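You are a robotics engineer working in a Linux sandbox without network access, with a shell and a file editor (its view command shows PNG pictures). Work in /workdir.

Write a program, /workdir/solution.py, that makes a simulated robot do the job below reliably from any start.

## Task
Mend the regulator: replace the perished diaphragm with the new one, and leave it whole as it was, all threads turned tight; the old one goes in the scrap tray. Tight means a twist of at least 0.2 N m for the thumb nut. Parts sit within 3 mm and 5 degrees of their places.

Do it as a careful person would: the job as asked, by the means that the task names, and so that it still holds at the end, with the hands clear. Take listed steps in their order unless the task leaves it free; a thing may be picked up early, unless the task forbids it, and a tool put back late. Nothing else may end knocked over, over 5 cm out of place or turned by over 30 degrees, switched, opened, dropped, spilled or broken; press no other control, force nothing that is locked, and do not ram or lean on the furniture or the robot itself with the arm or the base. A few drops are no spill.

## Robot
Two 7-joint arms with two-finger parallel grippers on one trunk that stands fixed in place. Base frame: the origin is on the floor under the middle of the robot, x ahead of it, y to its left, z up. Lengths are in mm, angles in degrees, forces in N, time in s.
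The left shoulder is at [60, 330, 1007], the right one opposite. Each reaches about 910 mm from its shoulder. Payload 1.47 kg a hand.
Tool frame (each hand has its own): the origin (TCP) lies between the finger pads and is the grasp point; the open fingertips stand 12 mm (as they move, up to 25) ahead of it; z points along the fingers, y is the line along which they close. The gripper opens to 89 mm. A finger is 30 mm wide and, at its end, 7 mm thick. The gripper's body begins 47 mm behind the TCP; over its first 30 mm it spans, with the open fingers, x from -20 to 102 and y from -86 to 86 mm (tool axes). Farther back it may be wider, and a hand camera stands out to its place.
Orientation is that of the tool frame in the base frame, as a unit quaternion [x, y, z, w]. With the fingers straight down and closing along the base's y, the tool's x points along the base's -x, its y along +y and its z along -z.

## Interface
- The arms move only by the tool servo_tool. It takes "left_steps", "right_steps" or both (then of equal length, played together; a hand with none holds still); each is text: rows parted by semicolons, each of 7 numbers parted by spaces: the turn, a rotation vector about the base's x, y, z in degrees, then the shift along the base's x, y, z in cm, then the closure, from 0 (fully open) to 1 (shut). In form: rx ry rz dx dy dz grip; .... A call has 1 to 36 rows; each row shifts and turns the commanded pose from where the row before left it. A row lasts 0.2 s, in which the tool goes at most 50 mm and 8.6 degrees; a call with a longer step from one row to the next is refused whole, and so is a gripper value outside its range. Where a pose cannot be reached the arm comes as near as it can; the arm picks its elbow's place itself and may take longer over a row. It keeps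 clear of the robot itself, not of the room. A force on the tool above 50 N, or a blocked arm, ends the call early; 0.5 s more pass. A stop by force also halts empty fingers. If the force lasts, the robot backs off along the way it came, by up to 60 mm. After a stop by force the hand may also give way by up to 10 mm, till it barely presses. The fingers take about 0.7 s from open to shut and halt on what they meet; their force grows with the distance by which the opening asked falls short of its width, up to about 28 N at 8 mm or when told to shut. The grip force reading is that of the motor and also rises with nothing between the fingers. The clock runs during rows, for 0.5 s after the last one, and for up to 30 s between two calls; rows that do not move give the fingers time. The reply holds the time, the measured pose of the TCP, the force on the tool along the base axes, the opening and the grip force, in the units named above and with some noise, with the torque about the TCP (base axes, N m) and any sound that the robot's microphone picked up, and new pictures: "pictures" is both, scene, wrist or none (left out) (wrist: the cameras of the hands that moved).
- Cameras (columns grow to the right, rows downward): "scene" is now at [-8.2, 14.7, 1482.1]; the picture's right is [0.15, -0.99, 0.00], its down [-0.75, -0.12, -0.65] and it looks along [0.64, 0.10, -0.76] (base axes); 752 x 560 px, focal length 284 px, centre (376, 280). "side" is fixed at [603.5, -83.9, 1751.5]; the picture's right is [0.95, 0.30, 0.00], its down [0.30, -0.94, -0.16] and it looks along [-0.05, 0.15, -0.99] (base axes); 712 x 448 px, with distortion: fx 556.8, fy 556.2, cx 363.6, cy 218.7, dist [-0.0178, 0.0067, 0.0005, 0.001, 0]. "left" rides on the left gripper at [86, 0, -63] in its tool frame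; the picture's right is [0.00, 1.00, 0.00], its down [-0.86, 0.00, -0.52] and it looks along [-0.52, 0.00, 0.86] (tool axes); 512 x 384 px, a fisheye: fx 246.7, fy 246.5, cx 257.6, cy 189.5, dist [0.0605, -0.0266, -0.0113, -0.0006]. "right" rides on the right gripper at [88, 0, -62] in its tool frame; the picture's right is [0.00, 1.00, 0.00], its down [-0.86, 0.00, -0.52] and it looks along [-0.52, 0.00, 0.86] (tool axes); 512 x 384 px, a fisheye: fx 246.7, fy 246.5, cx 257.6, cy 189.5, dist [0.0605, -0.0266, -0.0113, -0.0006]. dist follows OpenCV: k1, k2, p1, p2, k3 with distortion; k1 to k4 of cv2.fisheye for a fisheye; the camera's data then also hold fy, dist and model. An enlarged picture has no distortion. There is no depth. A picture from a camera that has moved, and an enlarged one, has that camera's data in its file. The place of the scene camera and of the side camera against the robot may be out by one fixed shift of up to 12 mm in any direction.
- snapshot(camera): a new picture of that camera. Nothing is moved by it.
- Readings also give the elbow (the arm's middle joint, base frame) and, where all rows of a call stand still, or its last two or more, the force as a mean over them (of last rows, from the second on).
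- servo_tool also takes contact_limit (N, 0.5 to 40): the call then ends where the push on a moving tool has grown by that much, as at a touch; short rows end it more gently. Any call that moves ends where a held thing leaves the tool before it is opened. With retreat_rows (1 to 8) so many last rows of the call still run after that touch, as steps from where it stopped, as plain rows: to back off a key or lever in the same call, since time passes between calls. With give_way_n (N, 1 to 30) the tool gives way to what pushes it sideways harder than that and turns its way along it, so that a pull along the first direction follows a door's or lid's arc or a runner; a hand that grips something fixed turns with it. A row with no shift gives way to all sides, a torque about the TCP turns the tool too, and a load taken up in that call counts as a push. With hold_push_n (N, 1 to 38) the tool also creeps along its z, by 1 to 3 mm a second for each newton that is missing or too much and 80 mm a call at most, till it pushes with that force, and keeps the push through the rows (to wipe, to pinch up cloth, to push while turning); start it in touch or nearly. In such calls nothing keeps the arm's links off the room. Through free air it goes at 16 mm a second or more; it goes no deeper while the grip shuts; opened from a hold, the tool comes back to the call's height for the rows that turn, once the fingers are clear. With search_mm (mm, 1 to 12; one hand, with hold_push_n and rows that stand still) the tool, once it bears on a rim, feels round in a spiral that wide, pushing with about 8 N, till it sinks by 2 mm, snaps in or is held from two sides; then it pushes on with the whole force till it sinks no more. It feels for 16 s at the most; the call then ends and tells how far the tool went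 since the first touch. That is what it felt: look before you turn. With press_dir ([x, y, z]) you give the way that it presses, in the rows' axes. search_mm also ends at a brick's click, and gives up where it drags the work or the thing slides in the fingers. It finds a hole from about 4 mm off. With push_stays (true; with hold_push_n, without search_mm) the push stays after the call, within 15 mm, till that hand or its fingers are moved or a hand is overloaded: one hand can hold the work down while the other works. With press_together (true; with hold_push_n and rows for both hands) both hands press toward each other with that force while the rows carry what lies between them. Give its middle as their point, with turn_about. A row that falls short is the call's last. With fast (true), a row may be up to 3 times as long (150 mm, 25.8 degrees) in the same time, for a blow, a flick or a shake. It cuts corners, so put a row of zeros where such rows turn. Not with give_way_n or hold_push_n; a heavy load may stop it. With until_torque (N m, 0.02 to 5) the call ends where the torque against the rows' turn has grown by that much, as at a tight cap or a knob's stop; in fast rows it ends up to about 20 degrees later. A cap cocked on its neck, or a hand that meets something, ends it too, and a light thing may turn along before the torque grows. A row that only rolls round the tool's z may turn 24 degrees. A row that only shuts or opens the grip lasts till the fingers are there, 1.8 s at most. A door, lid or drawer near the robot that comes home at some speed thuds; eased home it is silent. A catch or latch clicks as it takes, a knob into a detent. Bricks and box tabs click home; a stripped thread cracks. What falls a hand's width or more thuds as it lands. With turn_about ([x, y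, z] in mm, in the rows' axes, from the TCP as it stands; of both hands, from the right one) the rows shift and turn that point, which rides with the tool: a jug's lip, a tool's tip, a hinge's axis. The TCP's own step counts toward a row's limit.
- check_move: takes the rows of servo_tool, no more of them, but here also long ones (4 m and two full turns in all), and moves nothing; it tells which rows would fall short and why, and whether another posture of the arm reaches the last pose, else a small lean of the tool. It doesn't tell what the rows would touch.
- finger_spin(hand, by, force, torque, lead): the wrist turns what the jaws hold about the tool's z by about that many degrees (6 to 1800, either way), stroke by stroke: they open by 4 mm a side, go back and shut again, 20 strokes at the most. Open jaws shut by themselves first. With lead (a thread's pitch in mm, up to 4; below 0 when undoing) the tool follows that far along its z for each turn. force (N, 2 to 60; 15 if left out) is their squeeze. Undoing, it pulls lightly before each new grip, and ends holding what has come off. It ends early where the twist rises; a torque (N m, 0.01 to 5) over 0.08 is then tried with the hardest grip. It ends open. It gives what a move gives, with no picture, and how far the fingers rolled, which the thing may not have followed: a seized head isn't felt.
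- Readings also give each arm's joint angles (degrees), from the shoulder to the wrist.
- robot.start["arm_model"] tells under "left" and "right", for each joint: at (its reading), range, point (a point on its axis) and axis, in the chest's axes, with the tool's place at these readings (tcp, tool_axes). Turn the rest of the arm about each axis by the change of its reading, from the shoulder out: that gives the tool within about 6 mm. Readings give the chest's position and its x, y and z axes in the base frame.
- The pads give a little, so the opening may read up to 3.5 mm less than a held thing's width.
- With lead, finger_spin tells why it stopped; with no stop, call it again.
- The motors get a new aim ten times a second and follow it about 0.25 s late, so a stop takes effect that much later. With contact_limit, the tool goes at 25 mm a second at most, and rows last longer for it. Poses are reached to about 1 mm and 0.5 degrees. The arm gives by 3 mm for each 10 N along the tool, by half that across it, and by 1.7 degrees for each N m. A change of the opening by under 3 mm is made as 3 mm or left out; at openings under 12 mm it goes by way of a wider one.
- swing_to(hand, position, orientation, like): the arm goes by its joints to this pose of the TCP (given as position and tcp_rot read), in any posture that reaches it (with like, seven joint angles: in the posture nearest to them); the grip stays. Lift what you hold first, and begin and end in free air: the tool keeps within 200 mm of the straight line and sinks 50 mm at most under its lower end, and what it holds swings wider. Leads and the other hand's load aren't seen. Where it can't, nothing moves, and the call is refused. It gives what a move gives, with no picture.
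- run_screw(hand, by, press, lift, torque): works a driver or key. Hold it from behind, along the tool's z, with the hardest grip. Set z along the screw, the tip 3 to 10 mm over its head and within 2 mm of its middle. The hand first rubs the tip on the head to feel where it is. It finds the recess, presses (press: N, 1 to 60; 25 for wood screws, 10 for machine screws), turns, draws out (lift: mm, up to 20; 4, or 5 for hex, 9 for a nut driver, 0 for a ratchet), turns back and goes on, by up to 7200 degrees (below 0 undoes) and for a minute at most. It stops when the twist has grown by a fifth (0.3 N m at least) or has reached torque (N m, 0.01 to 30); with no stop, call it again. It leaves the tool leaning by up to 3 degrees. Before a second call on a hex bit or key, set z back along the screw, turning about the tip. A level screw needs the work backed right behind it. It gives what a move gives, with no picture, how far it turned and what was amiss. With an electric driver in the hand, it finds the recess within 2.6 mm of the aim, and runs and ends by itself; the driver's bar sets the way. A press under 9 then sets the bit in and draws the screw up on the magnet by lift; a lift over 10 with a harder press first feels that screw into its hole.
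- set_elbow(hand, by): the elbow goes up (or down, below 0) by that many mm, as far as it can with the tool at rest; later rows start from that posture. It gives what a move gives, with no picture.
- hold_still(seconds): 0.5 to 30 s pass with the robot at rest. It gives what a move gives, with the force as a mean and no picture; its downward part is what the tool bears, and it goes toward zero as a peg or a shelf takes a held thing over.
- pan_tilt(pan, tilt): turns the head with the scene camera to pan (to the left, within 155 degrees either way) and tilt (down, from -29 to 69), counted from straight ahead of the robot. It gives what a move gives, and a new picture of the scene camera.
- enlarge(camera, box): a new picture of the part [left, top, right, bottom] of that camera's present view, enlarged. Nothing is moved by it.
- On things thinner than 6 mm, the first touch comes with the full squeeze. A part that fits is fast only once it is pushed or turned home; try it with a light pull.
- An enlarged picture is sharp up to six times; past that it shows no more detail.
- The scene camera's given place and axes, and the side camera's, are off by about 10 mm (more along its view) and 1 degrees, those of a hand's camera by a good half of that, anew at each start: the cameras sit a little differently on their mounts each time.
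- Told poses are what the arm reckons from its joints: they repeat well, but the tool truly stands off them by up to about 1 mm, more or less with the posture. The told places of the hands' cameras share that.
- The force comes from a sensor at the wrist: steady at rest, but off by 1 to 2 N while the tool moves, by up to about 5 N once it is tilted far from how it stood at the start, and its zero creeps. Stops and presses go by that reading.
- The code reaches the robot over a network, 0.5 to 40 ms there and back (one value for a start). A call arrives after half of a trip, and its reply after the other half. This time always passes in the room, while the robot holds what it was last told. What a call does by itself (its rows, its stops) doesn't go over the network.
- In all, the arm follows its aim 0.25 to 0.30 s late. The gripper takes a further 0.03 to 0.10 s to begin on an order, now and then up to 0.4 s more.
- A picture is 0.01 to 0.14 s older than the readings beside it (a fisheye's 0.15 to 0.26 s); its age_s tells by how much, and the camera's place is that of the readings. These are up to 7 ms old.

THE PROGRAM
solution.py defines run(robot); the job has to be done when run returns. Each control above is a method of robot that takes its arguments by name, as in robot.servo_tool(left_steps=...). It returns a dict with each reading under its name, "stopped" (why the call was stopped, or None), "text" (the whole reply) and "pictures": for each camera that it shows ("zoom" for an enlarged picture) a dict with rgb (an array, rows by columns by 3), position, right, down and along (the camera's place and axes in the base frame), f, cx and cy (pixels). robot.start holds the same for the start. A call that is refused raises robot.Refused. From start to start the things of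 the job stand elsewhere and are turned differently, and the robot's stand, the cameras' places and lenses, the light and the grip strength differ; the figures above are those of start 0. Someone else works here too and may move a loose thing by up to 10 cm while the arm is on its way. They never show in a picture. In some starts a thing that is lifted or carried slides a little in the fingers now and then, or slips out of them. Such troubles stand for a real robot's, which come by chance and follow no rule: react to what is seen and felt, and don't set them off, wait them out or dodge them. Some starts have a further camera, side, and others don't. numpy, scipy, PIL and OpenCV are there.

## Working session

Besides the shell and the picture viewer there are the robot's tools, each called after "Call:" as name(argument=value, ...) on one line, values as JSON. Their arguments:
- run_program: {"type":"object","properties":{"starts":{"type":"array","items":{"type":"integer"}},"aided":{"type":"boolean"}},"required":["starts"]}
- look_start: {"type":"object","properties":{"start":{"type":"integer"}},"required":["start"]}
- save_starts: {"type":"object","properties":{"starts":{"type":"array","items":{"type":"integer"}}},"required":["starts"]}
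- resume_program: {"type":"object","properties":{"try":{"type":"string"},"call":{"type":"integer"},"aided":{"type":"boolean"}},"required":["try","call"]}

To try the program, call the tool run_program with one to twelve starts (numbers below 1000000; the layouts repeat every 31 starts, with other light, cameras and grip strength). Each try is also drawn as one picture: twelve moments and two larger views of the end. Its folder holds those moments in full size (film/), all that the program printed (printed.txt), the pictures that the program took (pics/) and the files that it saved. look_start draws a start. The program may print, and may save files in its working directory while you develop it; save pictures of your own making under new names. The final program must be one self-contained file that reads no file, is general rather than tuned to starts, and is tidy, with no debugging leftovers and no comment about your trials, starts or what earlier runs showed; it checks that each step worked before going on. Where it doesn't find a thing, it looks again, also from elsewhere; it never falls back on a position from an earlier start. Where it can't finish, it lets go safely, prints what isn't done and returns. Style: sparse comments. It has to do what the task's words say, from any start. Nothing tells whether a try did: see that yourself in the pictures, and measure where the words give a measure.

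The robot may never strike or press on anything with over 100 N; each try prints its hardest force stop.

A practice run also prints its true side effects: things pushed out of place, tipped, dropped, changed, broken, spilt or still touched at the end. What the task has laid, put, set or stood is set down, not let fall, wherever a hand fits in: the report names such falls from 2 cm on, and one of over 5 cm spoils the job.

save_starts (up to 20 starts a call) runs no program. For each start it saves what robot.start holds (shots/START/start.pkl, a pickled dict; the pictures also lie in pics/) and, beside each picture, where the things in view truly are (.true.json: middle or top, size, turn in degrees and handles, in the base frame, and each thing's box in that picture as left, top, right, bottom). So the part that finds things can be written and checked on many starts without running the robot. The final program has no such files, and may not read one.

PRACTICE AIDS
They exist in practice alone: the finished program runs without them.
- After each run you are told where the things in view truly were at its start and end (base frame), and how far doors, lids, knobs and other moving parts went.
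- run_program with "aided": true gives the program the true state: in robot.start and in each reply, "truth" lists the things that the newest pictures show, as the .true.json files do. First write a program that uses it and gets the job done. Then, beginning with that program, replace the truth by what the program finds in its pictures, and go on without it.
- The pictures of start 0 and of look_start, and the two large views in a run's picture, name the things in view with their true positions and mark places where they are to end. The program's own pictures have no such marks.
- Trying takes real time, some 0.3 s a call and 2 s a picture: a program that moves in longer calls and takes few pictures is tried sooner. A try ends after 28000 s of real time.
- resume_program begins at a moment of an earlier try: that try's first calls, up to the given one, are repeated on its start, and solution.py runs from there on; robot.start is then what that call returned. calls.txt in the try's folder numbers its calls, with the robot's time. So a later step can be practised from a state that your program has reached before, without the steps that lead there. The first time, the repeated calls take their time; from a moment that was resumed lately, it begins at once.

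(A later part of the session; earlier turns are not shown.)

```bash
cd /workdir; for s in 2 10 6; do echo "=========== $s"; cat runs/018_start$s/printed.txt | cut -c1-200 | head -30; grep -v 'stroke\|force on the tool changed' runs/018_start$s/log.txt | cut -c1-210 | head -75; done
```

```text
=========== 2
While taking off the first nut: the nut is no longer between the fingers.
While taking off the second nut: the nut does not come off.
While taking off the second nut: the thumb nut is no longer where it was.
While taking off the second nut: the thumb nut was not found.
While taking off the second nut: no hand can get at the thumb nut.
While taking off the second nut: the thumb nut is no longer where it was.
While fitting the new diaphragm: the new diaphragm slipped out of the fingers.
While fitting the new diaphragm: the new diaphragm is not between the fingers.
NOTE t=1439 heard: thud | stopped in row 17 (right hand): the held thing left the tool; the commanded pose is no
While fitting the new diaphragm: the new diaphragm slipped out of the fingers.
While fitting the new diaphragm: the new diaphragm is no longer where it was.
While fitting the new diaphragm: the new diaphragm cannot be got hold of.
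While fitting the new diaphragm: the new diaphragm is no longer where it was.
While fitting the new diaphragm: the new diaphragm slipped out of the fingers.
Not done: fitting the new diaphragm, fitting the cover, fitting the first nut, fitting the second nut, checking that the second nut is tight, checking that the first nut is tight.
    0 #0 == finding the regulator
    6 #5   regulator right [ 663.6 -119.8  790. ] y90.0 t0.0 0.77
   10 #7   regulator right [ 660.3 -112.2  789.7] y89.8 t0.0 0.73
   14 #9   regulator right [ 663.6 -121.   789.6] y90.0 t0.0 0.79
   17 #11   regulator right [ 659.  -127.6  790.1] y90.1 t0.0 0.75
   21 #13   regulator right [ 650.7 -127.7  789.6] y89.9 t0.0 0.75
   31 #16 calibrated right [ 654.4 -119.4  799.3] y89.6 t0.0 0.74 5 [-8.7  2.7 -9. ] | err [-0.6  0.6 -0.7] true yaw -90.0 tilt 0
   41 #22   regulator left [ 652.9 -115.2  797.2] y90.7 t0.0 0.73
   44 #24   regulator left [ 657.9 -115.1  797. ] y90.1 t0.0 0.41
   48 #26   regulator left [ 653.  -116.2  797.7] y90.7 t0.0 0.7
   52 #28   regulator left [ 650.7 -119.9  797.6] y90.6 t0.0 0.75
   56 #30   regulator left [ 652.6 -123.7  797.8] y90.5 t0.0 0.72
   59 #32   regulator left [ 650.7 -122.   797.6] y90.6 t0.0 0.76
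   59 #32 calibrated left [ 655.4 -120.2  799.3] y89.6 t0.0 0.74 5 [-0.5 -1.2 -3.1] | err [ 0.4 -0.2 -0.7] true yaw -90.0 tilt 0
   59 #32 == finding the tray and the new diaphragm
   78 #42    hypotheses [(0, 0.64)]
   78 #42   examine scrap tray [652.1 150.1 738.9] y-0.5 t0.0 0.64 | err [-2.9  0.1 -1.1] true yaw -90.0 tilt 0
   95 #52    hypotheses [(2, 0.85), (2, 0.85), (179, 0.96), (179, 0.96), (9, 0.68), (167, 0.69), (21, 0.53)]
   95 #52   examine new diaphragm [ 742.7 -108.4  743. ] y89.9 t179.0 0.96 | err [ -1.4   0.4 -19. ] true yaw -40.0 tilt 0
   95 #52 == taking off the first nut
  101 #54 pick thumb nut right [654.7 -75.4 835.2] y-90 lean -0 roll 0 (26, True, 0)
  104 #56   see thumb nut [654.  -75.8 807. ] y89.6 t0.0 1.0 1.0 | err [-1.   0.2 -1. ] true yaw -90.0 tilt 0
  107 #59   in hand thumb nut [ 0.63  0.55 27.66] tilt [-0.  -0.1] yaw 0.3 w38.0 [1.0] | err [-0.7  0.5 -0.6] true yaw -90.0 tilt 0
  107 #59 home thumb nut [654.3 -75.5 807.4] y89.6 t0.0
  234 #92 TROUBLE the nut is no longer between the fingers
  249 #101    hypotheses [(5, 0.32), (76, 0.63), (78, 0.57), (105, np.float32(0.56)), (92, 0.42), (108, 0.53), (72, 0.45)]
  249 #101   examine thumb nut [625.3 -92.4 817.8] y-74.8 t75.8 0.63 | err [-2.6 -2.1 -0.3] true yaw -169.0 tilt 90
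  258 #103 pick thumb nut right [ 617.9 -112.3  840.3] y-74 lean 37 roll 29 (np.int64(26), np.False_, np.float64(96.40570172768895))
  263 #105   see thumb nut [628.5 -89.9 815.7] y-82.2 t75.8 0.44 0.82 | err [ 0.5  0.4 -2.4] true yaw -169.0 tilt 90
  278 #112 set down thumb nut [549.7 -78.1 769.3] y-90.2 t15.0 w26.0 f[0.2, 0.2, 0.5] tq[0.01, 0.02, 0.0] True -0.1
  291 #121    hypotheses [(2, 0.91), (156, 0.26), (161, 0.29), (2, 0.9), (3, 0.89), (122, 0.2), (60, 0.35)]
  291 #121   examine thumb nut [549.2 -86.9 739.4] y0.0 t1.7 0.91 | err [-0.5  1.1 -0.6] true yaw 74.0 tilt 0
  291 #121 == taking off the second nut
  298 #123 pick thumb nut right [ 654.1 -163.4  835.2] y-90 lean -0 roll 0 (26, True, 0)
  301 #125   see thumb nut [ 654.1 -163.7  806.9] y89.6 t0.0 0.97 1.0 | err [-0.9  0.3 -1.1] true yaw -90.0 tilt 0
  304 #128   in hand thumb nut [-0.68  0.2  28.15] tilt [-0.1  0.1] yaw -0.3 w38.0 [1.0] | err [-0.8  0.3 -0.6] true yaw -90.0 tilt 0
  304 #128 home thumb nut [ 654.2 -163.6  807.4] y89.6 t0.0
  469 #172 TROUBLE the nut does not come off
  484 #181    hypotheses [(4, 0.23), (55, 0.4), (122, 0.25), (76, 0.32), (87, 0.31), (62, 0.39), (117, 0.3)]
  484 #181   examine thumb nut [ 664.4 -162.6  815. ] y-171.2 t54.9 0.4 | err [ 3.   0.  -2.4] true yaw 173.0 tilt 0
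  504 #191    hypotheses [(6, np.float32(0.0))]
  504 #191   examine thumb nut [ 707.9 -170.9  738.7] y0.1 t5.9 0.0 | err [ 52.1  -6.6 -75.3] true yaw 173.0 tilt 0
  511 #195    hypotheses [(2, np.float32(0.0))]
  511 #195   examine thumb nut [550.4 -87.1 739.7] y0.0 t1.6 0.0 | err [ 0.1  1.  -0.3] true yaw 74.0 tilt 0
  519 #199    hypotheses [(18, np.float32(0.3))]
  519 #199   examine thumb nut [658.7 -61.2 739.4] y-1.2 t17.5 0.3 | err [107.5  24.7  -0.9] true yaw 74.0 tilt 0
  546 #212    hypotheses [(5, np.float32(0.22)), (105, np.float32(0.07)), (112, np.float32(0.11)), (105, np.float32(0.09)), (94, np.float32(0.11)), (73, np.float32(0.08)), (75, np.float32(0.11))]
  546 #212   examine thumb nut [649.7 -68.6 741.9] y-0.1 t4.9 0.22 | err [99.4 18.8  1.9] true yaw 74.0 tilt 0
  558 #218    hypotheses [(3, np.float32(0.0))]
  558 #218   examine thumb nut [ 737.4 -109.5  739.8] y0.0 t3.0 0.0 | err [ 82.1  54.9 -74.2] true yaw 173.0 tilt 0
  565 #222    hypotheses [(15, np.float32(0.0))]
  565 #222   examine thumb nut [ 740.1 -102.6  737.5] y0.0 t14.8 0.0 | err [ 85.1  59.4 -76.8] true yaw 173.0 tilt 0
  573 #226    hypotheses [(15, np.float32(0.0))]
  573 #226   examine thumb nut [ 745.9 -101.2  743.6] y-0.9 t15.3 0.0 | err [ 89.1  61.8 -70.7] true yaw 173.0 tilt 0
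  588 #232    hypotheses [(5, np.float32(0.0)), (89, 0.35), (58, 0.46), (112, 0.32), (85, 0.38), (129, 0.33), (148, 0.23)]
  588 #232   examine thumb nut [ 664.8 -162.4  815.3] y-171.2 t58.1 0.46 | err [ 3.2 -0.2 -2.5] true yaw 173.0 tilt 0
  594 #234 pick thumb nut right [ 648.8 -174.3  841.6] y179 lean 39 roll -25 (np.int64(26), np.False_, np.float64(73.53380490018247))
  601 #236   see thumb nut [ 667.7 -157.7  816.1] y-164.5 t58.1 0.34 1.0 | err [ 6.2  4.5 -1.6] true yaw 173.0 tilt 0
  601 #236 TROUBLE the thumb nut is no longer where it was
  616 #245    hypotheses [(8, np.float32(0.0)), (107, 0.29), (124, 0.38), (90, 0.23), (77, 0.27), (63, 0.39), (94, 0.29)]
  616 #245   examine thumb nut [ 650.8 -155.1  823.6] y-51.7 t63.2 0.39 | err [0.7 3.7 5.2] true yaw 173.0 tilt 0
  623 #249    hypotheses [(17, np.float32(0.27)), (111, 0.34), (120, 0.41), (56, 0.41), (74, 0.33), (85, 0.34), (97, 0.41)]
  623 #249   examine thumb nut [ 664.1 -159.8  815.4] y-154.4 t55.9 0.41 | err [ 3.1  1.4 -2.1] true yaw 173.0 tilt 0
  644 #259    hypotheses [(5, np.float32(0.0))]
  644 #259   examine thumb nut [ 707.8 -190.   740.3] y-0.0 t4.5 0.0 | err [ 52.2 -26.2 -73.7] true yaw 173.0 tilt 0
  651 #263    hypotheses [(1, np.float32(0.0))]
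  651 #263   examine thumb nut [549.3 -87.1 739.5] y-0.0 t1.5 0.0 | err [-0.5  0.9 -0.5] true yaw 74.0 tilt 0
  658 #267    hypotheses [(13, np.float32(0.0))]
  658 #267   examine thumb nut [655.1 -55.3 740.2] y0.1 t13.0 0.0 | err [105.1  30.9  -0. ] true yaw 74.0 tilt 0
  684 #280    hypotheses [(21, np.float32(0.0))]
  684 #280   examine thumb nut [650.4 -52.3 742.5] y-1.2 t20.6 0.0 | err [99.4 33.   2. ] true yaw 74.0 tilt 0
  696 #286    hypotheses [(18, np.float32(0.0))]
  696 #286   examine thumb nut [ 745.4 -100.6  743.6] y-1.5 t18.3 0.0 | err [ 88.7  61.5 -70.8] true yaw 173.0 tilt 0
  704 #290    hypotheses [(22, np.float32(0.0))]
  704 #290   examine thumb nut [ 744.2 -100.8  739.3] y-1.9 t22.3 0.0 | err [ 87.7  60.5 -75.3] true yaw 173.0 tilt 0
=========== 10
While taking off the first nut: the nut does not come off.
While taking off the first nut: the thumb nut is not between the fingers.
While taking off the first nut: no hand can get at the thumb nut.
While taking off the first nut: no hand can get at the thumb nut.
While taking off the first nut: no hand can get at the thumb nut.
While taking off the first nut: no hand can get at the thumb nut.
While taking off the second nut: turning the nut was stopped in row 10 (right hand): the held thing left the tool; the commanded pose is now the measured one.
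While fitting the new diaphragm: the new diaphragm is no longer where it was.
While fitting the new diaphragm: the new diaphragm is no longer where it was.
While fitting the new diaphragm: the new diaphragm is no longer where it was.
While fitting the new diaphragm: the new diaphragm is no longer where it was.
While fitting the new diaphragm: the new diaphragm is no longer where it was.
While fitting the new diaphragm: the new diaphragm is no longer where it was.
While fitting the new diaphragm: the new diaphragm is no longer where it was.
Not done: fitting the new diaphragm, fitting the cover, fitting the first nut, fitting the second nut, checking that the second nut is tight, checking that the first nut is tight.
    0 #0 == finding the regulator
    6 #5   regulator right [652.3 -19.6 803.1] y90.1 t0.0 0.72
    9 #7   regulator right [653.1 -22.2 803.1] y89.9 t0.0 0.7
   14 #9   regulator right [653.  -19.7 803.2] y90.0 t0.0 0.77
   17 #11   regulator right [654.6 -17.7 803.3] y90.1 t0.0 0.76
   21 #13   regulator right [657.1 -18.1 803.5] y90.1 t0.0 0.78
   32 #16 calibrated right [655.4 -20.4 800.7] y90.7 t0.0 0.76 5 [ 1.2 -1.7  2.5] | err [ 0.4 -0.4  0.7] true yaw -90.0 tilt 0
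   41 #22   regulator left [657.8 -26.  805.9] y89.9 t0.0 0.78
   45 #24   regulator left [651.4 -25.5 806.6] y89.8 t0.0 0.7
   49 #26   regulator left [658.7 -25.8 805.9] y89.9 t0.0 0.73
   53 #28   regulator left [662.3 -20.9 806. ] y89.8 t0.0 0.78
   56 #30   regulator left [660.9 -14.6 805.8] y89.8 t0.0 0.8
   56 #30 calibrated left [655.5 -19.3 800.7] y90.4 t0.0 0.74 5 [3.4 3.2 7.9] | err [0.5 0.7 0.7] true yaw -90.0 tilt 0
   56 #30 == finding the tray and the new diaphragm
   78 #42    hypotheses [(0, 0.86)]
   78 #42   examine scrap tray [655.3 251.1 740.9] y0.4 t0.0 0.86 | err [0.3 1.1 0.9] true yaw -90.0 tilt 0
   95 #52    hypotheses [(0, 0.92), (179, 0.96), (0, 0.92), (10, 0.62), (180, 0.97), (170, 0.77), (19, 0.51)]
   95 #52   examine new diaphragm [748.7 -89.1 747. ] y90.1 t179.5 0.97 | err [  0.8   1.  -15. ] true yaw 157.0 tilt 0
   95 #52 == taking off the first nut
  106 #58 pick thumb nut left [654.8  23.6 836.6] y91 lean -0 roll 0 (26, True, 0)
  110 #60   see thumb nut [655.1  24.5 808.6] y90.7 t0.0 1.0 1.0 | err [0.1 0.5 0.6] true yaw -90.0 tilt 0
  113 #63   in hand thumb nut [ 0.55 -0.2  27.39] tilt [ 0.3 -0.3] yaw -0.1 w37.6 [1.0] | err [0.6 0.2 0.9] true yaw -90.0 tilt 0
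  113 #63 home thumb nut [655.6  24.2 808.9] y90.7 t0.0
  281 #107 TROUBLE the nut does not come off
  296 #116    hypotheses [(5, np.float32(0.0)), (115, 0.29), (115, 0.35), (106, 0.28), (60, 0.44), (102, 0.29), (71, 0.33)]
  296 #116   examine thumb nut [660.6  17.6 824.5] y137.2 t60.0 0.44 | err [-0.1 -2.4  6.5] true yaw -147.0 tilt 0
  304 #120    hypotheses [(4, np.float32(0.0)), (64, np.float32(0.0)), (71, np.float32(0.0)), (92, np.float32(0.0)), (113, np.float32(0.04)), (52, np.float32(0.0)), (79, np.float32(0.0))]
  304 #120   examine thumb nut [658.5  38.3 805.8] y93.0 t113.3 0.04 | err [  5.4   7.2 -19.3] true yaw -147.0 tilt 0
  326 #130    hypotheses [(10, np.float32(0.01))]
  326 #130   examine thumb nut [699.7  65.4 742.7] y-0.3 t10.1 0.01 | err [ 46.   42.  -71.5] true yaw -147.0 tilt 0
  332 #134    hypotheses [(23, np.float32(0.0)), (59, 0.43), (59, 0.45), (121, 0.25), (66, 0.2), (116, 0.41), (118, 0.15)]
  332 #134   examine thumb nut [677.7  30.2 780.9] y-137.5 t59.0 0.45 | err [ 16.6   2.9 -37. ] true yaw -147.0 tilt 0
  348 #142    hypotheses [(6, np.float32(0.0))]
  348 #142   examine thumb nut [737.8 -79.4 741.3] y-0.1 t6.3 0.0 | err [ 83.2 -14.6 -66.8] true yaw -90.0 tilt 0
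  363 #150    hypotheses [(1, np.float32(0.0)), (71, 0.27), (100, 0.35), (99, 0.31), (66, 0.28), (123, 0.21), (55, 0.21)]
  363 #150   examine thumb nut [656.   32.8 826.7] y150.7 t99.8 0.35 | err [7.6 4.5 3.4] true yaw -147.0 tilt 0
  385 #159    hypotheses [(18, np.float32(0.0))]
  385 #159   examine thumb nut [717.5 -59.1 742.5] y0.1 t17.5 0.0 | err [ 64.9   4.8 -65.8] true yaw -90.0 tilt 0
  392 #163    hypotheses [(1, np.float32(0.12)), (58, 0.16), (122, 0.37), (121, 0.15), (58, 0.4), (38, 0.16), (121, 0.21)]
  392 #163   examine thumb nut [673.2  15.  780. ] y-171.6 t58.5 0.4 | err [ 11.4  -9.2 -37.8] true yaw -147.0 tilt 0
  408 #171    hypotheses [(4, np.float32(0.0)), (118, 0.44), (125, 0.32), (82, 0.49), (128, 0.43), (45, 0.0), (61, 0.43)]
  408 #171   examine thumb nut [646.2  15.1 827.8] y44.2 t82.3 0.49 | err [-3.3 -3.1  6.8] true yaw -147.0 tilt 0
  414 #173 pick thumb nut left [660.8  35.7 844.2] y45 lean 40 roll -15 (np.int64(26), np.False_, np.float64(76.6167707272241))
  418 #175   see thumb nut [650.6  24.5 828.1] y46.8 t82.3 0.52 0.87 | err [1.  6.3 7.2] true yaw -147.0 tilt 0
  422 #178 TROUBLE the thumb nut is not between the fingers
  436 #187    hypotheses [(3, np.float32(0.0)), (116, 0.32), (112, 0.31), (83, 0.23), (101, 0.29), (95, 0.31), (70, 0.34)]
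  436 #187   examine thumb nut [645.8  17.8 817.7] y45.5 t70.2 0.34 | err [-4.2  0.5 -1.6] true yaw -140.0 tilt 0
  445 #191    hypotheses [(10, np.float32(0.06)), (63, 0.34), (92, 0.29), (97, 0.19), (69, 0.49), (80, 0.31), (58, 0.1)]
  445 #191   examine thumb nut [681.   35.6 786.5] y-154.7 t68.9 0.49 | err [ 19.4   9.2 -32.6] true yaw -140.0 tilt 0
  445 #191 TROUBLE no hand can get at the thumb nut
  464 #199    hypotheses [(5, np.float32(0.0)), (120, 0.3), (113, 0.22), (62, 0.43), (92, 0.2), (92, 0.28), (90, 0.38)]
  464 #199   examine thumb nut [651.3  16.2 824.8] y51.6 t61.6 0.43 | err [ 1.3 -1.9  6.6] true yaw -140.0 tilt 0
  485 #209    hypotheses [(8, np.float32(0.0))]
  485 #209   examine thumb nut [759.3  53.9 745.2] y0.2 t8.4 0.0 | err [105.4  30.5 -68.9] true yaw -140.0 tilt 0
  493 #213    hypotheses [(18, np.float32(0.0)), (112, 0.37), (63, 0.29), (84, 0.33), (88, 0.39), (122, 0.28), (59, 0.16)]
  493 #213   examine thumb nut [660.3  20.1 771.6] y131.8 t87.8 0.39 | err [  0.9   3.8 -50.1] true yaw -140.0 tilt 0
  510 #221    hypotheses [(6, np.float32(0.0))]
  510 #221   examine thumb nut [745.8 -73.4 743.4] y0.1 t5.6 0.0 | err [ 90.3  -8.7 -64.7] true yaw -90.0 tilt 0
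  524 #229    hypotheses [(5, np.float32(0.0)), (106, 0.26), (108, 0.32), (104, 0.23), (61, 0.37), (91, 0.26), (141, 0.26)]
  524 #229   examine thumb nut [667.6  21.6 821.1] y164.8 t61.4 0.37 | err [5.8 0.5 2.9] true yaw -140.0 tilt 0
  544 #238    hypotheses [(9, np.float32(0.0))]
  544 #238   examine thumb nut [741.6 -63.1 740.5] y0.3 t8.6 0.0 | err [ 85.9   1.9 -67.6] true yaw -90.0 tilt 0
  552 #242    hypotheses [(6, np.float32(0.0)), (64, np.float32(0.0)), (91, np.float32(0.0)), (88, np.float32(0.0)), (56, np.float32(0.06)), (82, np.float32(0.0)), (121, np.float32(0.02))]
  552 #242   examine thumb nut [670.3  -1.6 787.6] y102.8 t56.2 0.06 | err [ 13.9 -18.1 -29.9] true yaw -140.0 tilt 0
  569 #250    hypotheses [(8, np.float32(0.0)), (125, 0.39), (65, 0.33), (129, 0.43), (135, 0.44), (35, 0.29), (45, 0.0)]
  569 #250   examine thumb nut [661.3  29.5 835.6] y74.1 t134.6 0.44 | err [4.  1.3 8. ] true yaw -140.0 tilt 0
  585 #258    hypotheses [(4, np.float32(0.0)), (54, 0.12), (122, 0.49), (86, 0.31), (121, 0.46), (110, 0.11), (58, 0.35)]
  585 #258   examine thumb nut [657.2  16.1 785.4] y148.3 t122.3 0.49 | err [  9.   -7.1 -40.9] true yaw -140.0 tilt 0
  585 #258 TROUBLE no hand can get at the thumb nut
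  611 #269    hypotheses [(4, np.float32(0.0)), (114, 0.28), (116, 0.37), (104, 0.3), (103, 0.31), (60, 0.44), (72, 0.33)]
  611 #269   examine thumb nut [660.9  16.7 825. ] y137.1 t60.3 0.44 | err [ 0.3 -2.3  6.9] true yaw -140.0 tilt 0
  620 #273    hypotheses [(5, np.float32(0.0)), (71, np.float32(0.0)), (70, np.float32(0.0)), (92, np.float32(0.0)), (50, np.float32(0.0)), (106, np.float32(0.0)), (79, np.float32(0.0))]
  620 #273   examine thumb nut [651.9  50.6 740.6] y-0.0 t5.1 0.0 | err [ -3.8  27.6 -73.4] true yaw -140.0 tilt 0
  641 #283    hypotheses [(2, np.float32(0.0))]
  641 #283   examine thumb nut [707.   68.3 744.7] y-0.0 t2.2 0.0 | err [ 51.7  45.3 -69.3] true yaw -140.0 tilt 0
=========== 6
While taking off the first nut: the nut does not come off.
While taking off the first nut: the thumb nut does not sit as it should.
While taking off the first nut: the thumb nut slipped out of the fingers.
While taking off the second nut: turning the nut was stopped in row 10 (right hand): the held thing left the tool; the commanded pose is now the measured one.
While fitting the new diaphragm: the new diaphragm is no longer where it was.
While fitting the new diaphragm: the new diaphragm slipped out of the fingers.
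While fitting the new diaphragm: the new diaphragm is no longer where it was.
While fitting the new diaphragm: the new diaphragm is not between the fingers.
While fitting the new diaphragm: the new diaphragm is no longer where it was.
While fitting the new diaphragm: the new diaphragm is not between the fingers.
While fitting the new diaphragm: the new diaphragm is no longer where it was.
Not done: fitting the new diaphragm, fitting the cover, fitting the first nut, fitting the second nut, checking that the second nut is tight, checking that the first nut is tight.
    0 #0 == finding the regulator
    6 #5   regulator left [654.2  21.2 807.5] y89.7 t0.0 0.71
   10 #7   regulator left [648.5  26.  807.6] y90.1 t0.0 0.68
   13 #9   regulator left [654.6  21.5 807.1] y90.0 t0.0 0.71
   17 #11   regulator left [661.1  23.5 807.2] y89.7 t0.0 0.69
   21 #13   regulator left [663.5  30.3 807.5] y89.9 t0.0 0.72
   32 #16 calibrated left [655.7  29.1 800.1] y90.1 t0.0 0.69 5 [-1.4  1.6  9.9] | err [ 0.7 -0.9  0.1] true yaw -90.0 tilt 0
   41 #22   regulator right [658.1  29.9 806.2] y90.2 t0.0 0.74
   45 #24   regulator right [656.8  32.  806.3] y90.0 t0.0 0.68
   49 #26   regulator right [657.8  30.  806.3] y90.1 t0.0 0.73
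   52 #28   regulator right [657.2  28.2 806.5] y90.0 t0.0 0.75
   56 #30   regulator right [654.9  27.7 806.1] y90.0 t0.0 0.78
   56 #30 calibrated right [655.6  29.9 800.1] y89.9 t0.0 0.74 5 [-1.2 -2.6  5.3] | err [ 0.6 -0.1  0.1] true yaw -90.0 tilt 0
   56 #30 == finding the tray and the new diaphragm
   78 #42    hypotheses [(0, 0.61)]
   78 #42   examine scrap tray [654.9 298.2 739.2] y0.0 t0.0 0.61 | err [-0.1 -1.8 -0.8] true yaw -90.0 tilt 0
   94 #52    hypotheses [(0, 0.84), (180, 0.89), (0, 0.84), (4, 0.73), (179, 0.89), (180, 0.86), (30, 0.26)]
   94 #52   examine new diaphragm [533.   20.6 744.9] y-60.1 t179.1 0.89 | err [  1.   -0.3 -17.1] true yaw -68.0 tilt 0
   94 #52 == taking off the first nut
  100 #54 pick thumb nut left [655.6  73.1 836. ] y90 lean -0 roll 0 (26, True, 0)
  104 #56   see thumb nut [655.8  73.1 807.6] y90.1 t0.0 1.0 1.0 | err [ 0.8 -0.9 -0.4] true yaw -90.0 tilt 0
  107 #59   in hand thumb nut [-0.8  -0.19 27.23] tilt [-0.2  0. ] yaw -0.1 w38.1 [1.0] | err [ 0.8 -1.   0.2] true yaw -90.0 tilt 0
  107 #59 home thumb nut [655.7  73.  808.2] y90.1 t0.0
  274 #103 TROUBLE the nut does not come off
  288 #112    hypotheses [(6, np.float32(0.0)), (114, 0.31), (115, 0.29), (107, 0.36), (59, 0.43), (106, 0.27), (59, 0.37)]
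  288 #112   examine thumb nut [661.5  66.8 823.9] y137.4 t59.1 0.43 | err [ 0.7 -3.7  6. ] true yaw -82.0 tilt 0
  307 #122    hypotheses [(6, np.float32(0.0))]
  307 #122   examine thumb nut [780.   75.4 740. ] y-0.1 t5.5 0.0 | err [124.6   0.7 -74. ] true yaw -82.0 tilt 0
  324 #130    hypotheses [(2, np.float32(0.0))]
  324 #130   examine thumb nut [786.  -46.7 738.8] y0.0 t1.5 0.0 | err [131.1 -32.9 -69.2] true yaw -90.0 tilt 0
  337 #138    hypotheses [(2, np.float32(0.0)), (52, np.float32(0.06)), (83, np.float32(0.24)), (98, np.float32(0.23)), (114, 0.17), (89, np.float32(0.06)), (82, np.float32(0.07))]
  337 #138   examine thumb nut [665.8  70.4 804.5] y7.9 t83.5 0.24 | err [ 17.9  -0.1 -16.6] true yaw -82.0 tilt 0
  345 #142    hypotheses [(12, np.float32(0.0)), (67, 0.31), (62, 0.2), (111, 0.16), (109, 0.3), (117, 0.19), (71, 0.43)]
  345 #142   examine thumb nut [683.2  77.  783.1] y-133.5 t70.8 0.43 | err [ 21.5  -0.5 -36.3] true yaw -82.0 tilt 0
  357 #148    hypotheses [(6, np.float32(0.0))]
  357 #148   examine thumb nut [695.   22.7 738.4] y0.1 t5.8 0.0 | err [ 39.2  36.9 -69.7] true yaw -90.0 tilt 0
  365 #152    hypotheses [(2, np.float32(0.0))]
  365 #152   examine thumb nut [677.8  42.4 739.8] y0.0 t2.2 0.0 | err [ 22.5 -31.4 -74.2] true yaw -82.0 tilt 0
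  372 #156    hypotheses [(4, np.float32(0.0)), (116, 0.42), (56, 0.48), (102, 0.27), (114, 0.3), (104, 0.26), (60, 0.43)]
  372 #156   examine thumb nut [668.   68.9 821.7] y150.7 t55.6 0.48 | err [ 7.1 -2.1  4.3] true yaw -82.0 tilt 0
  378 #158 pick thumb nut left [644.6  80.9 839.8] y153 lean 56 roll 0 (np.int64(26), np.False_, np.float64(36.62266115404121))
  384 #160   see thumb nut [667.6  67.7 824.2] y153.0 t55.6 0.55 1.0 | err [ 6.7 -3.3  6.8] true yaw -82.0 tilt 0
  399 #167 set down thumb nut [545.5 104.  771.2] y90.1 t0.1 w25.9 f[-0.1, -0.5, 0.4] tq[0.08, -0.08, 0.0] True -0.8
  402 #170   see thumb nut [546.  105.9 740.3] y90.1 t0.0 0.5 0.95 | err [ 1.  -8.1 -1.7] true yaw -154.0 tilt 48
  402 #170 TROUBLE the thumb nut does not sit as it should
  415 #179    hypotheses [(5, 0.46), (47, 0.96), (28, 0.35), (107, 0.24), (168, 0.23), (33, 0.52), (165, 0.32)]
  415 #179   examine thumb nut [545.8 119.  744.3] y-86.1 t47.3 0.96 | err [ 0.9 -0.9 -0.3] true yaw -154.0 tilt 48
  419 #181 pick thumb nut left [546.1 101.3 772.1] y91 lean -27 roll 0 (np.int64(26), np.False_, np.float64(34.57164755586217))
  423 #183   see thumb nut [545.9 114.7 746.4] y-89.0 t47.3 0.81 1.0 | err [ 1.  -5.2  1.8] true yaw -154.0 tilt 48
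  431 #188     reply: stopped in row 6 (left hand): the held thing left the tool; the commanded pose is now the measured one
  431 #188 TROUBLE the thumb nut slipped out of the fingers
  442 #196    hypotheses [(1, 0.94), (148, 0.22), (64, 0.33), (145, 0.23), (2, 0.94), (127, 0.25), (2, 0.93)]
  442 #196   examine thumb nut [539.8 110.5 739.9] y29.8 t2.3 0.94 | err [ 0.1 -0.4 -0.1] true yaw -144.0 tilt 0
  442 #196 == taking off the second nut
  454 #202 pick thumb nut right [655.7 -14.9 836. ] y-90 lean -0 roll 0 (26, True, 0)
  458 #204   see thumb nut [655.3 -14.1 807.8] y90.1 t0.0 1.0 1.0 | err [ 0.3 -0.1 -0.2] true yaw -90.0 tilt 0
  461 #207   in hand thumb nut [-0.01  0.01 27.85] tilt [-0.2  0.1] yaw -0.1 w38.1 [1.0] | err [ 0.3 -0.4 -0.1] true yaw -90.0 tilt 0
  461 #207 home thumb nut [655.3 -14.3 807.9] y90.1 t0.0
  587 #240     reply: stopped in row 10 (right hand): the held thing left the tool; the commanded pose is now the measured one
  587 #240 TROUBLE turning the nut was stopped in row 10 (right hand): the held thing left the tool; the commanded pose is now the measured one
  602 #249    hypotheses [(4, 0.85), (5, 0.83), (133, 0.2), (180, 0.26), (38, 0.32), (120, 0.24), (144, 0.24)]
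  602 #249   examine thumb nut [754.7 -89.8 739.4] y0.0 t3.8 0.85 | err [ 0.5 -0.3 -0.6] true yaw -155.0 tilt 0
  602 #249 == taking off the cover
  613 #255 pick cover left [655.7  29.1 835.5] y90 lean -0 roll 0 (np.int64(34), np.True_, np.float64(0.00372567087338993))
  617 #257   see cover [655.6  29.9 800. ] y90.2 t0.0 0.8 1.0 | err [ 0.6 -1.1  0. ] true yaw -90.0 tilt 0
  620 #260   in hand cover [-0.8   0.07 36.5 ] tilt [0.4 0. ] yaw -0.1 w45.8 [0.78] | err [ 0.7 -0.5 -0.8] true yaw -90.0 tilt 0
  620 #260 home cover [655.6  30.6 799.2] y90.3 t0.0
  631 #265 set down cover [550.6 -87.  776. ] y90.4 t0.3 w34.3 f[0.1, 0.3, 0.5] tq[-0.01, -0.01, 0.0] True -1.0
  634 #268   see cover [551.2 -86.4 739.5] y90.2 t0.0 0.89 1.0 | err [ 0.2 -0.4 -0.5] true yaw -90.0 tilt 0
  634 #268 == measuring the recess
  634 #268 == scrapping the old diaphragm
  634 #268 pick old diaphragm left [655.7  29.1 829.1] y90 lean -0 roll 0 (np.int64(12), np.True_, np.float64(0.00372567087338993))
  638 #271   see old diaphragm [655.6  29.2 794.9] y90.1 t0.0 0.89 0.96 | err [ 0.6 -0.8 -0.1] true yaw -90.0 tilt 0
  641 #274   in hand old diaphragm [-0.13  0.02 33.85] tilt [-0.  0.] yaw -0.1 w23.4 [0.85] | err [ 0.9 -0.9  0. ] true yaw -90.0 tilt 0
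  641 #274 home old diaphragm [655.9  29.1 795. ] y90.1 t0.0
```

```bash
cd /workdir; grep -n 'stroke\|free after\|TROUBLE\|home' runs/018_start6/log.txt | cut -c1-170 | head -100; sed -n 60,70p runs/018_start6/calls.txt | cut -c1-900
```

```text
24:  107 #59 home thumb nut [655.7  73.  808.2] y90.1 t0.0
25:  111 #61     stroke 0 -0.2 [655.1  73.9 835.8] y134.8 t0.4 w24.8 f[-3.7, 2.9, 1.4] tq[0.02, 0.1, 0.0]
26:  115 #62     stroke 1 0.1 [655.5  73.3 836.3] y135.2 t0.1 w25.9 f[-1.1, 2.4, 0.1] tq[-0.01, -0.04, 0.0]
27:  120 #63     stroke 2 -0.6 [655.8  73.  835.9] y135.1 t0.3 w24.8 f[0.7, -0.1, -0.3] tq[0.03, -0.06, 0.02]
28:  124 #64     stroke 3 0.4 [655.4  73.4 837.1] y135.2 t0.1 w25.9 f[-0.9, 2.1, 0.2] tq[0.08, -0.07, -0.01]
29:  128 #65     stroke 4 0.2 [655.7  73.2 837.2] y135.4 t0.1 w24.8 f[3.1, -1.1, -0.1] tq[0.07, -0.02, 0.0]
30:  131 #66     stroke 5 0.1 [655.3  73.5 837.3] y135.2 t0.3 w25.9 f[-0.3, 1.8, 0.1] tq[0.18, 0.0, 0.03]
31:  136 #67     stroke 6 -0.3 [655.6  73.2 837.2] y135.0 t0.3 w24.8 f[-0.8, 0.2, 1.6] tq[0.06, -0.04, 0.03]
32:  140 #68     stroke 7 -2.3 [655.5  73.1 835.4] y135.3 t0.1 w25.9 f[-0.1, 1.5, -0.1] tq[0.09, -0.03, 0.03]
33:  143 #69     stroke 8 -2.2 [655.6  72.9 835.8] y135.2 t0.1 w24.5 f[-0.1, -0.4, -0.1] tq[-0.02, -0.05, 0.02]
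34:  147 #70     stroke 9 -2.5 [655.6  72.9 835.7] y135.1 t0.1 w25.9 f[0.0, -0.1, -0.2] tq[0.07, -0.06, -0.01]
35:  151 #71     stroke 10 -2.8 [655.2  73.3 835.7] y135.3 t0.1 w24.5 f[-0.9, 2.2, 0.0] tq[0.06, -0.05, 0.02]
36:  154 #72     stroke 11 -2.9 [655.5  72.9 835.8] y135.4 t0.1 w25.9 f[0.1, -0.1, 0.1] tq[-0.08, -0.02, 0.04]
37:  158 #73     stroke 12 -3.3 [655.7  72.9 835.7] y135.2 t0.1 w24.5 f[-0.5, -0.3, -0.2] tq[0.06, -0.09, 0.0]
38:  162 #74     stroke 13 -3.8 [655.3  73.2 835.4] y135.4 t0.2 w25.5 f[-0.5, 2.1, 0.0] tq[0.07, -0.07, 0.02]
39:  166 #75     stroke 14 -4.0 [655.3  73.1 835.5] y135.4 t0.1 w24.5 f[-0.5, 2.4, -0.4] tq[0.01, -0.1, -0.03]
40:  169 #76     stroke 15 -4.1 [655.4  73.1 835.6] y135.2 t0.0 w25.5 f[-1.2, 1.9, -0.1] tq[0.07, -0.07, -0.01]
41:  173 #77     stroke 16 -3.9 [655.7  72.8 836.1] y135.1 t0.1 w24.5 f[-0.2, -0.2, -0.1] tq[0.07, -0.09, 0.03]
42:  177 #78     stroke 17 -4.3 [655.8  72.7 835.9] y135.3 t0.1 w25.5 f[0.0, -0.3, -0.3] tq[-0.04, -0.01, -0.01]
43:  181 #79     stroke 18 -4.8 [655.4  73.1 835.7] y135.4 t0.2 w24.5 f[2.0, 0.4, -6.9] tq[0.05, -0.17, -0.01]
44:  185 #80     stroke 19 -4.8 [655.7  72.8 835.9] y135.3 t0.1 w25.5 f[2.0, -1.3, -7.5] tq[-0.02, -0.15, -0.02]
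45:  190 #81     stroke 20 -4.4 [655.5  73.4 836.6] y135.3 t0.1 w24.8 f[2.3, 0.7, -7.0] tq[0.03, -0.17, -0.01]
46:  194 #82     stroke 21 -4.4 [656.   72.9 836.8] y135.6 t0.1 w25.5 f[2.3, -1.7, -7.2] tq[0.01, -0.1, -0.02]
47:  198 #83     stroke 22 -4.2 [655.2  73.4 837.3] y135.5 t0.1 w24.8 f[2.3, 1.0, -7.1] tq[0.02, -0.15, -0.01]
48:  202 #84     stroke 23 -4.0 [655.7  73.1 837.7] y135.4 t0.1 w25.5 f[2.1, -1.7, -7.4] tq[0.01, -0.18, -0.03]
49:  206 #85     stroke 24 0.2 [655.2  72.1 842.2] y135.1 t0.2 w24.8 f[-0.3, -0.5, -0.4] tq[0.09, -0.05, 0.0]
50:  210 #86     stroke 25 0.2 [655.4  72.6 842.4] y135.3 t0.2 w25.5 f[-0.3, -0.2, -0.3] tq[0.02, -0.05, 0.0]
51:  214 #87     stroke 26 1.0 [655.5  72.8 843.5] y135.2 t0.3 w24.8 f[-0.6, -0.3, -0.4] tq[0.05, -0.1, 0.0]
52:  217 #88     stroke 27 0.6 [655.6  73.1 843.3] y135.3 t0.2 w24.8 f[-0.4, 0.1, -0.6] tq[-0.01, -0.07, 0.0]
53:  221 #89     stroke 28 0.4 [655.9  72.1 843.2] y135.1 t0.2 w25.9 f[-0.5, -0.1, -0.1] tq[0.03, -0.08, 0.0]
54:  225 #90     stroke 29 0.2 [655.3  72.8 843. ] y135.2 t0.1 w24.5 f[-0.6, -0.3, -0.3] tq[0.06, -0.09, 0.0]
55:  229 #91     stroke 30 0.7 [655.4  72.9 843.5] y135.2 t0.1 w25.9 f[-0.7, -0.6, 0.1] tq[0.11, -0.09, 0.0]
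56:  233 #92     stroke 31 1.1 [655.6  72.5 843.9] y135.1 t0.1 w24.5 f[-0.5, -0.4, -0.2] tq[0.07, -0.09, 0.0]
57:  236 #93     stroke 32 0.5 [655.4  72.8 843.3] y135.1 t0.2 w25.5 f[-0.6, -0.2, -0.3] tq[0.06, -0.09, 0.0]
58:  240 #94     stroke 33 0.6 [655.2  71.9 843.4] y134.9 t0.3 w24.8 f[-0.6, -0.3, -0.2] tq[0.07, -0.09, 0.0]
59:  244 #95     stroke 34 0.7 [655.5  72.6 843.5] y135.1 t0.3 w25.5 f[-0.5, -0.2, -0.1] tq[0.03, -0.07, 0.0]
60:  248 #96     stroke 35 0.9 [655.2  72.2 843.7] y135.2 t0.3 w25.9 f[-0.6, 0.0, 0.2] tq[0.02, -0.09, 0.01]
61:  252 #97     stroke 36 1.0 [655.2  72.6 843.8] y135.3 t0.2 w24.8 f[-0.5, -0.3, -0.3] tq[0.05, -0.08, 0.0]
62:  255 #98     stroke 37 0.5 [655.8  72.5 843.3] y135.2 t0.1 w25.5 f[-0.6, -0.2, -0.5] tq[0.04, -0.08, 0.0]
63:  259 #99     stroke 38 0.4 [655.5  72.2 843.2] y135.2 t0.1 w25.2 f[-0.4, -0.1, -0.1] tq[0.03, -0.06, 0.01]
64:  263 #100     stroke 39 0.7 [655.3  72.2 843.5] y135.0 t0.2 w25.9 f[-0.4, 0.0, -0.2] tq[0.01, -0.05, 0.0]
65:  267 #101     stroke 40 0.5 [655.   72.1 843.3] y135.2 t0.3 w24.8 f[-0.5, -0.4, -0.2] tq[0.07, -0.09, 0.0]
66:  270 #102     stroke 41 1.0 [655.2  72.6 843.8] y135.2 t0.3 w25.5 f[-0.6, -0.2, -0.1] tq[0.04, -0.09, 0.0]
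67:  274 #103     stroke 42 0.8 [655.4  71.8 843.6] y135.1 t0.3 w24.5 f[-0.2, -0.1, -0.2] tq[0.02, -0.02, 0.0]
68:  274 #103 TROUBLE the nut does not come off
90:  402 #170 TROUBLE the thumb nut does not sit as it should
96:  431 #188 TROUBLE the thumb nut slipped out of the fingers
103:  461 #207 home thumb nut [655.3 -14.3 807.9] y90.1 t0.0
104:  466 #209     stroke 0 -0.2 [655.  -14.4 835.8] y-44.9 t0.1 w24.8 f[-0.1, -0.3, 0.3] tq[0.04, -0.04, 0.02]
105:  471 #210     stroke 1 1.2 [654.9 -14.  837.4] y-44.8 t0.1 w25.9 f[-2.9, -1.2, 2.5] tq[-0.1, 0.04, 0.02]
106:  474 #211     stroke 2 -0.2 [655.  -14.4 836.3] y-45.0 t0.3 w24.8 f[-0.6, -0.4, 0.5] tq[-0.01, -0.05, 0.04]
107:  478 #212     stroke 3 -0.6 [654.9 -14.3 836.1] y-45.0 t0.4 w25.9 f[0.0, -0.1, 0.4] tq[0.0, -0.03, 0.04]
108:  482 #213     stroke 4 -0.6 [654.9 -14.4 836.4] y-44.7 t0.2 w24.8 f[-0.7, -0.5, 0.3] tq[-0.03, -0.03, 0.03]
109:  485 #214     stroke 5 -0.8 [655.  -14.4 836.4] y-44.7 t0.4 w25.9 f[-0.5, -0.7, 0.3] tq[-0.01, -0.05, 0.04]
110:  489 #215     stroke 6 -1.3 [655.3 -14.7 836.2] y-44.8 t0.2 w24.8 f[-0.9, -3.2, 0.3] tq[0.06, -0.05, -0.01]
111:  494 #216     stroke 7 -2.3 [655.3 -14.3 835.4] y-44.9 t0.0 w25.9 f[0.9, 0.8, -1.4] tq[-0.05, -0.07, 0.01]
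112:  498 #217     stroke 8 -0.4 [655.1 -14.5 837.6] y-44.8 t0.1 w24.8 f[-0.6, -0.4, 2.3] tq[-0.01, 0.01, 0.03]
113:  502 #218     stroke 9 -1.8 [655.1 -14.7 836.4] y-44.8 t0.1 w25.9 f[0.0, -0.3, 0.3] tq[-0.03, -0.03, 0.03]
114:  506 #219     stroke 10 -1.8 [655.2 -14.7 836.7] y-44.8 t0.2 w24.8 f[0.3, -0.1, 0.6] tq[0.0, -0.02, 0.01]
115:  509 #220     stroke 11 -2.5 [655.3 -14.8 836.2] y-44.9 t0.1 w25.9 f[0.1, -0.2, 0.4] tq[0.02, -0.03, 0.03]
116:  513 #221     stroke 12 -2.8 [655.4 -14.9 836.2] y-44.8 t0.2 w24.8 f[0.6, 0.2, 0.5] tq[-0.02, -0.05, 0.04]
117:  517 #222     stroke 13 -3.1 [655.5 -15.1 836.1] y-44.8 t0.2 w25.5 f[3.5, 0.3, 0.5] tq[-0.03, 0.01, -0.02]
118:  520 #223     stroke 14 -2.6 [655.  -14.5 836.9] y-45.0 t0.3 w24.8 f[0.1, -0.3, 0.6] tq[0.01, -0.02, 0.04]
119:  524 #224     stroke 15 -3.4 [655.  -14.4 836.3] y-44.9 t0.2 w25.5 f[-0.5, 0.0, 0.5] tq[0.02, -0.04, 0.03]
120:  528 #225     stroke 16 -3.4 [655.1 -14.5 836.6] y-44.9 t0.1 w24.8 f[-0.2, 0.0, 0.3] tq[0.0, -0.02, -0.01]
121:  532 #226     stroke 17 -3.9 [655.3 -14.7 836.3] y-44.7 t0.2 w25.5 f[0.2, -0.1, 0.6] tq[0.0, -0.03, 0.04]
122:  535 #227     stroke 18 -4.1 [655.1 -14.7 836.4] y-44.7 t0.1 w24.8 f[3.1, 1.5, -7.0] tq[0.05, -0.13, -0.01]
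123:  540 #228     stroke 19 -3.9 [655.1 -14.5 836.8] y-44.8 t0.2 w25.5 f[-2.7, 0.6, -7.1] tq[0.05, -0.12, -0.01]
124:  544 #229     stroke 20 -3.5 [655.1 -14.1 837.5] y-45.0 t0.1 w24.8 f[1.3, 1.2, -5.8] tq[0.03, -0.06, 0.04]
125:  548 #230     stroke 21 -3.2 [654.8 -14.  838. ] y-44.6 t0.2 w25.9 f[-2.1, 0.1, -4.3] tq[0.05, -0.1, 0.04]
126:  552 #231     stroke 22 -3.4 [655.  -14.1 838.1] y-44.8 t0.1 w24.8 f[0.7, 0.9, -5.7] tq[0.01, -0.06, 0.04]
127:  556 #232     stroke 23 -3.0 [655.2 -14.6 838.7] y-44.7 t0.3 w25.9 f[1.5, 0.9, -5.6] tq[0.01, -0.07, 0.04]
128:  561 #233     stroke 24 0.0 [655.6 -14.3 842. ] y-44.8 t0.3 w24.8 f[0.0, 0.2, 0.1] tq[-0.04, -0.02, 0.02]
129:  564 #234     stroke 25 0.4 [655.5 -14.4 842.6] y-45.0 t0.3 w25.9 f[-0.1, 0.0, -0.2] tq[-0.01, -0.03, 0.01]
130:  568 #235     stroke 26 1.0 [655.  -14.6 843.5] y-44.9 t0.3 w24.8 f[-0.1, -0.1, -0.1] tq[0.0, -0.03, 0.01]
131:  572 #236     stroke 27 0.5 [654.7 -14.8 843.2] y-45.0 t0.3 w25.9 f[-0.1, 0.0, -0.1] tq[0.0, -0.03, 0.01]
132:  576 #237     stroke 28 0.9 [655.3 -15.  843.7] y-45.1 t0.4 w24.8 f[-0.1, 0.0, -0.1] tq[-0.01, -0.04, 0.01]
133:  579 #238     stroke 29 -1.5 [653.9 -13.4 841.3] y-45.0 t0.2 w24.8 f[-1.5, 1.3, -3.6] tq[-0.02, -0.01, -0.13]
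134:  584 #239     stroke 30 0.8 [655.1 -14.6 843.6] y-44.9 t0.2 w24.8 f[-0.1, 0.1, -0.3] tq[-0.03, -0.03, 0.02]
136:  587 #240 TROUBLE turning the nut was stopped in row 10 (right hand): the held thing left the tool; the commanded pose is now the measured one
143:  620 #260 home cover [655.6  30.6 799.2] y90.3 t0.0
152:  641 #274 home old diaphragm [655.9  29.1 795. ] y90.1 t0.0
160:  681 #290 TROUBLE the new diaphragm is no longer where it was
166:  728 #308 TROUBLE the new diaphragm slipped out of the fingers
183:  838 #361 TROUBLE the new diaphragm is no longer where it was
188:  872 #377 TROUBLE the new diaphragm is not between the fingers
193:  899 #390 TROUBLE the new diaphragm is no longer where it was
198:  933 #406 TROUBLE the new diaphragm is not between the fingers
203:  960 #419 TROUBLE the new diaphragm is no longer where it was
60 108.1 s servo_tool
61 111.3 s servo_tool
62 115.3 s servo_tool
63 119.9 s servo_tool
64 123.6 s servo_tool
65 127.5 s servo_tool
66 131.3 s servo_tool
67 135.9 s servo_tool
68 139.6 s servo_tool
69 143.2 s servo_tool
70 147.0 s servo_tool
```

```bash
cd /workdir; cp solution.py /tmp/sol_keep.py; cat > solution.py <<'EOF'
import numpy as np
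from scipy.spatial.transform import Rotation as R
def run(robot):
    def show(n, r):
        print(n, r['left_position'], np.round(R.from_quat(r['left_tcp_rot']).as_euler('xyz', degrees=True), 2), r['left_width'])
    z = '; 0 0 0 0 0 0 0' * 3
    show('start', robot.servo_tool(left_steps='0 0 0 0 0 0 0' + z))
    for row in ('0 0 0 0.004 0 0 0', '0 0 0 0.006 0 0 0', '0 0 0 0.014 0 0 0', '0 0 0 0 0 0.004 0', '0 0 0 0 0 -0.006 0', '0 0 0.04 0 0 0 0', '0 0 0.06 0 0 0 0', '0 0 0.14 0 0 0 0', '0 0 0.014 0 0 0 0', '0.04 0 0 0 0 0 0'):
        for k in range(3):
            r = robot.servo_tool(left_steps='; '.join([row] * 33) + z)
        show(row + ' x99', r)
    print(r['text'])
EOF
```

```text
(no output)
```

Call:
run_program(starts=[0], aided=true)

```text
start 0: the program ran to its end; ended at 234 s after 31 calls; force stops 0; side effects: none; picture: runs/019_start0/film.png
truly, at the start (base frame, mm): new diaphragm middle [608.0, -197.0, 751.0], turned -146.0 degrees; regulator cover middle [655.0, -20.0, 814.0], turned -90.0 degrees; thumb nut middle [655.0, 24.0, 816.0], turned -90.0 degrees; thumb nut middle [655.0, -64.0, 816.0], turned -90.0 degrees; scrap top [655.0, 250.0, 744.0], turned -90.0 degrees
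truly, at the end (base frame, mm): new diaphragm middle [608.0, -197.0, 751.0], turned -146.0 degrees; regulator cover middle [655.0, -20.0, 814.0], turned -90.0 degrees; thumb nut middle [655.0, 24.0, 816.0], turned -90.0 degrees; thumb nut middle [655.0, -64.0, 816.0], turned -90.0 degrees; scrap top [655.0, 250.0, 744.0], turned -90.0 degrees
start [354.4, 165.2, 1109.6] [-1.7989e+02  1.1000e-01  1.7989e+02] 88.7
0 0 0 0.004 0 0 0 x99 [354.4, 165.2, 1109.6] [-1.7989e+02  1.1000e-01  1.7989e+02] 88.7
0 0 0 0.006 0 0 0 x99 [364.6, 164.8, 1109.6] [-1.7977e+02  1.2000e-01  1.7977e+02] 88.7
0 0 0 0.014 0 0 0 x99 [373.8, 165.6, 1109.5] [-1.7977e+02  1.2000e-01  1.7977e+02] 88.7
0 0 0 0 0 0.004 0 x99 [373.8, 165.6, 1109.5] [-1.7977e+02  1.2000e-01  1.7977e+02] 88.7
0 0 0 0 0 -0.006 0 x99 [374.7, 165.5, 1099.5] [-1.7977e+02  1.2000e-01  1.7977e+02] 88.7
0 0 0.04 0 0 0 0 x99 [374.7, 165.5, 1099.4] [-1.7988e+02  1.1000e-01 -1.7622e+02] 88.7
0 0 0.06 0 0 0 0 x99 [374.5, 165.4, 1099.3] [-1.7988e+02  1.0000e-01 -1.7024e+02] 88.7
0 0 0.14 0 0 0 0 x99 [374.3, 165.0, 1099.4] [-1.7989e+02 -2.0000e-02 -1.5657e+02] 88.7
0 0 0.014 0 0 0 0 x99 [374.3, 165.0, 1099.4] [-1.7989e+02 -2.0000e-02 -1.5563e+02] 88.7
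0.04 0 0 0 0 0 0 x99 [374.5, 165.0, 1099.3] [ 176.36    1.61 -155.57] 88.7
time: 233.7
left_position: [374.5, 165.0, 1099.3]
left_tcp_rot: [-0.212, 0.977, 0.034, 0.007]
left_force: [-0.1, 0.3, -0.4]
left_mean force: [-0.09, 0.25, -0.38]
left_wrist_torque: [-0.03, -0.01, 0.01]
left_width: 88.7
left_finger_force: 0.0
left_joint angles: [55.5, -23.5, -19.8, 116.2, -10.9, 88.6, -117.6]
left_elbow: [34.0, 399.0, 1295.0]
right_position: [342.6, -189.1, 1118.3]
right_tcp_rot: [0.0, 1.0, 0.0, 0.0]
right_force: [0.4, 0.1, 0.2]
right_mean force: [0.36, 0.15, 0.21]
right_wrist_torque: [-0.01, 0.06, 0.0]
right_width: 88.7
right_finger_force: 0.1
right_joint angles: [67.1, -35.7, -26.8, 119.5, -15.2, 93.0, -136.1]
right_elbow: [29.8, -461.1, 1271.9]
left joints allow a turn about the tool's z of: [120.0, -310.0]
chest position: [-0.1, -0.0, 1007.0]
chest axes: [[1.0, 0.0, 0.0], [0.0, 1.0, 0.0], [0.0, 0.0, 1.0]]
head pan, tilt: [8.9, 49.6]
```

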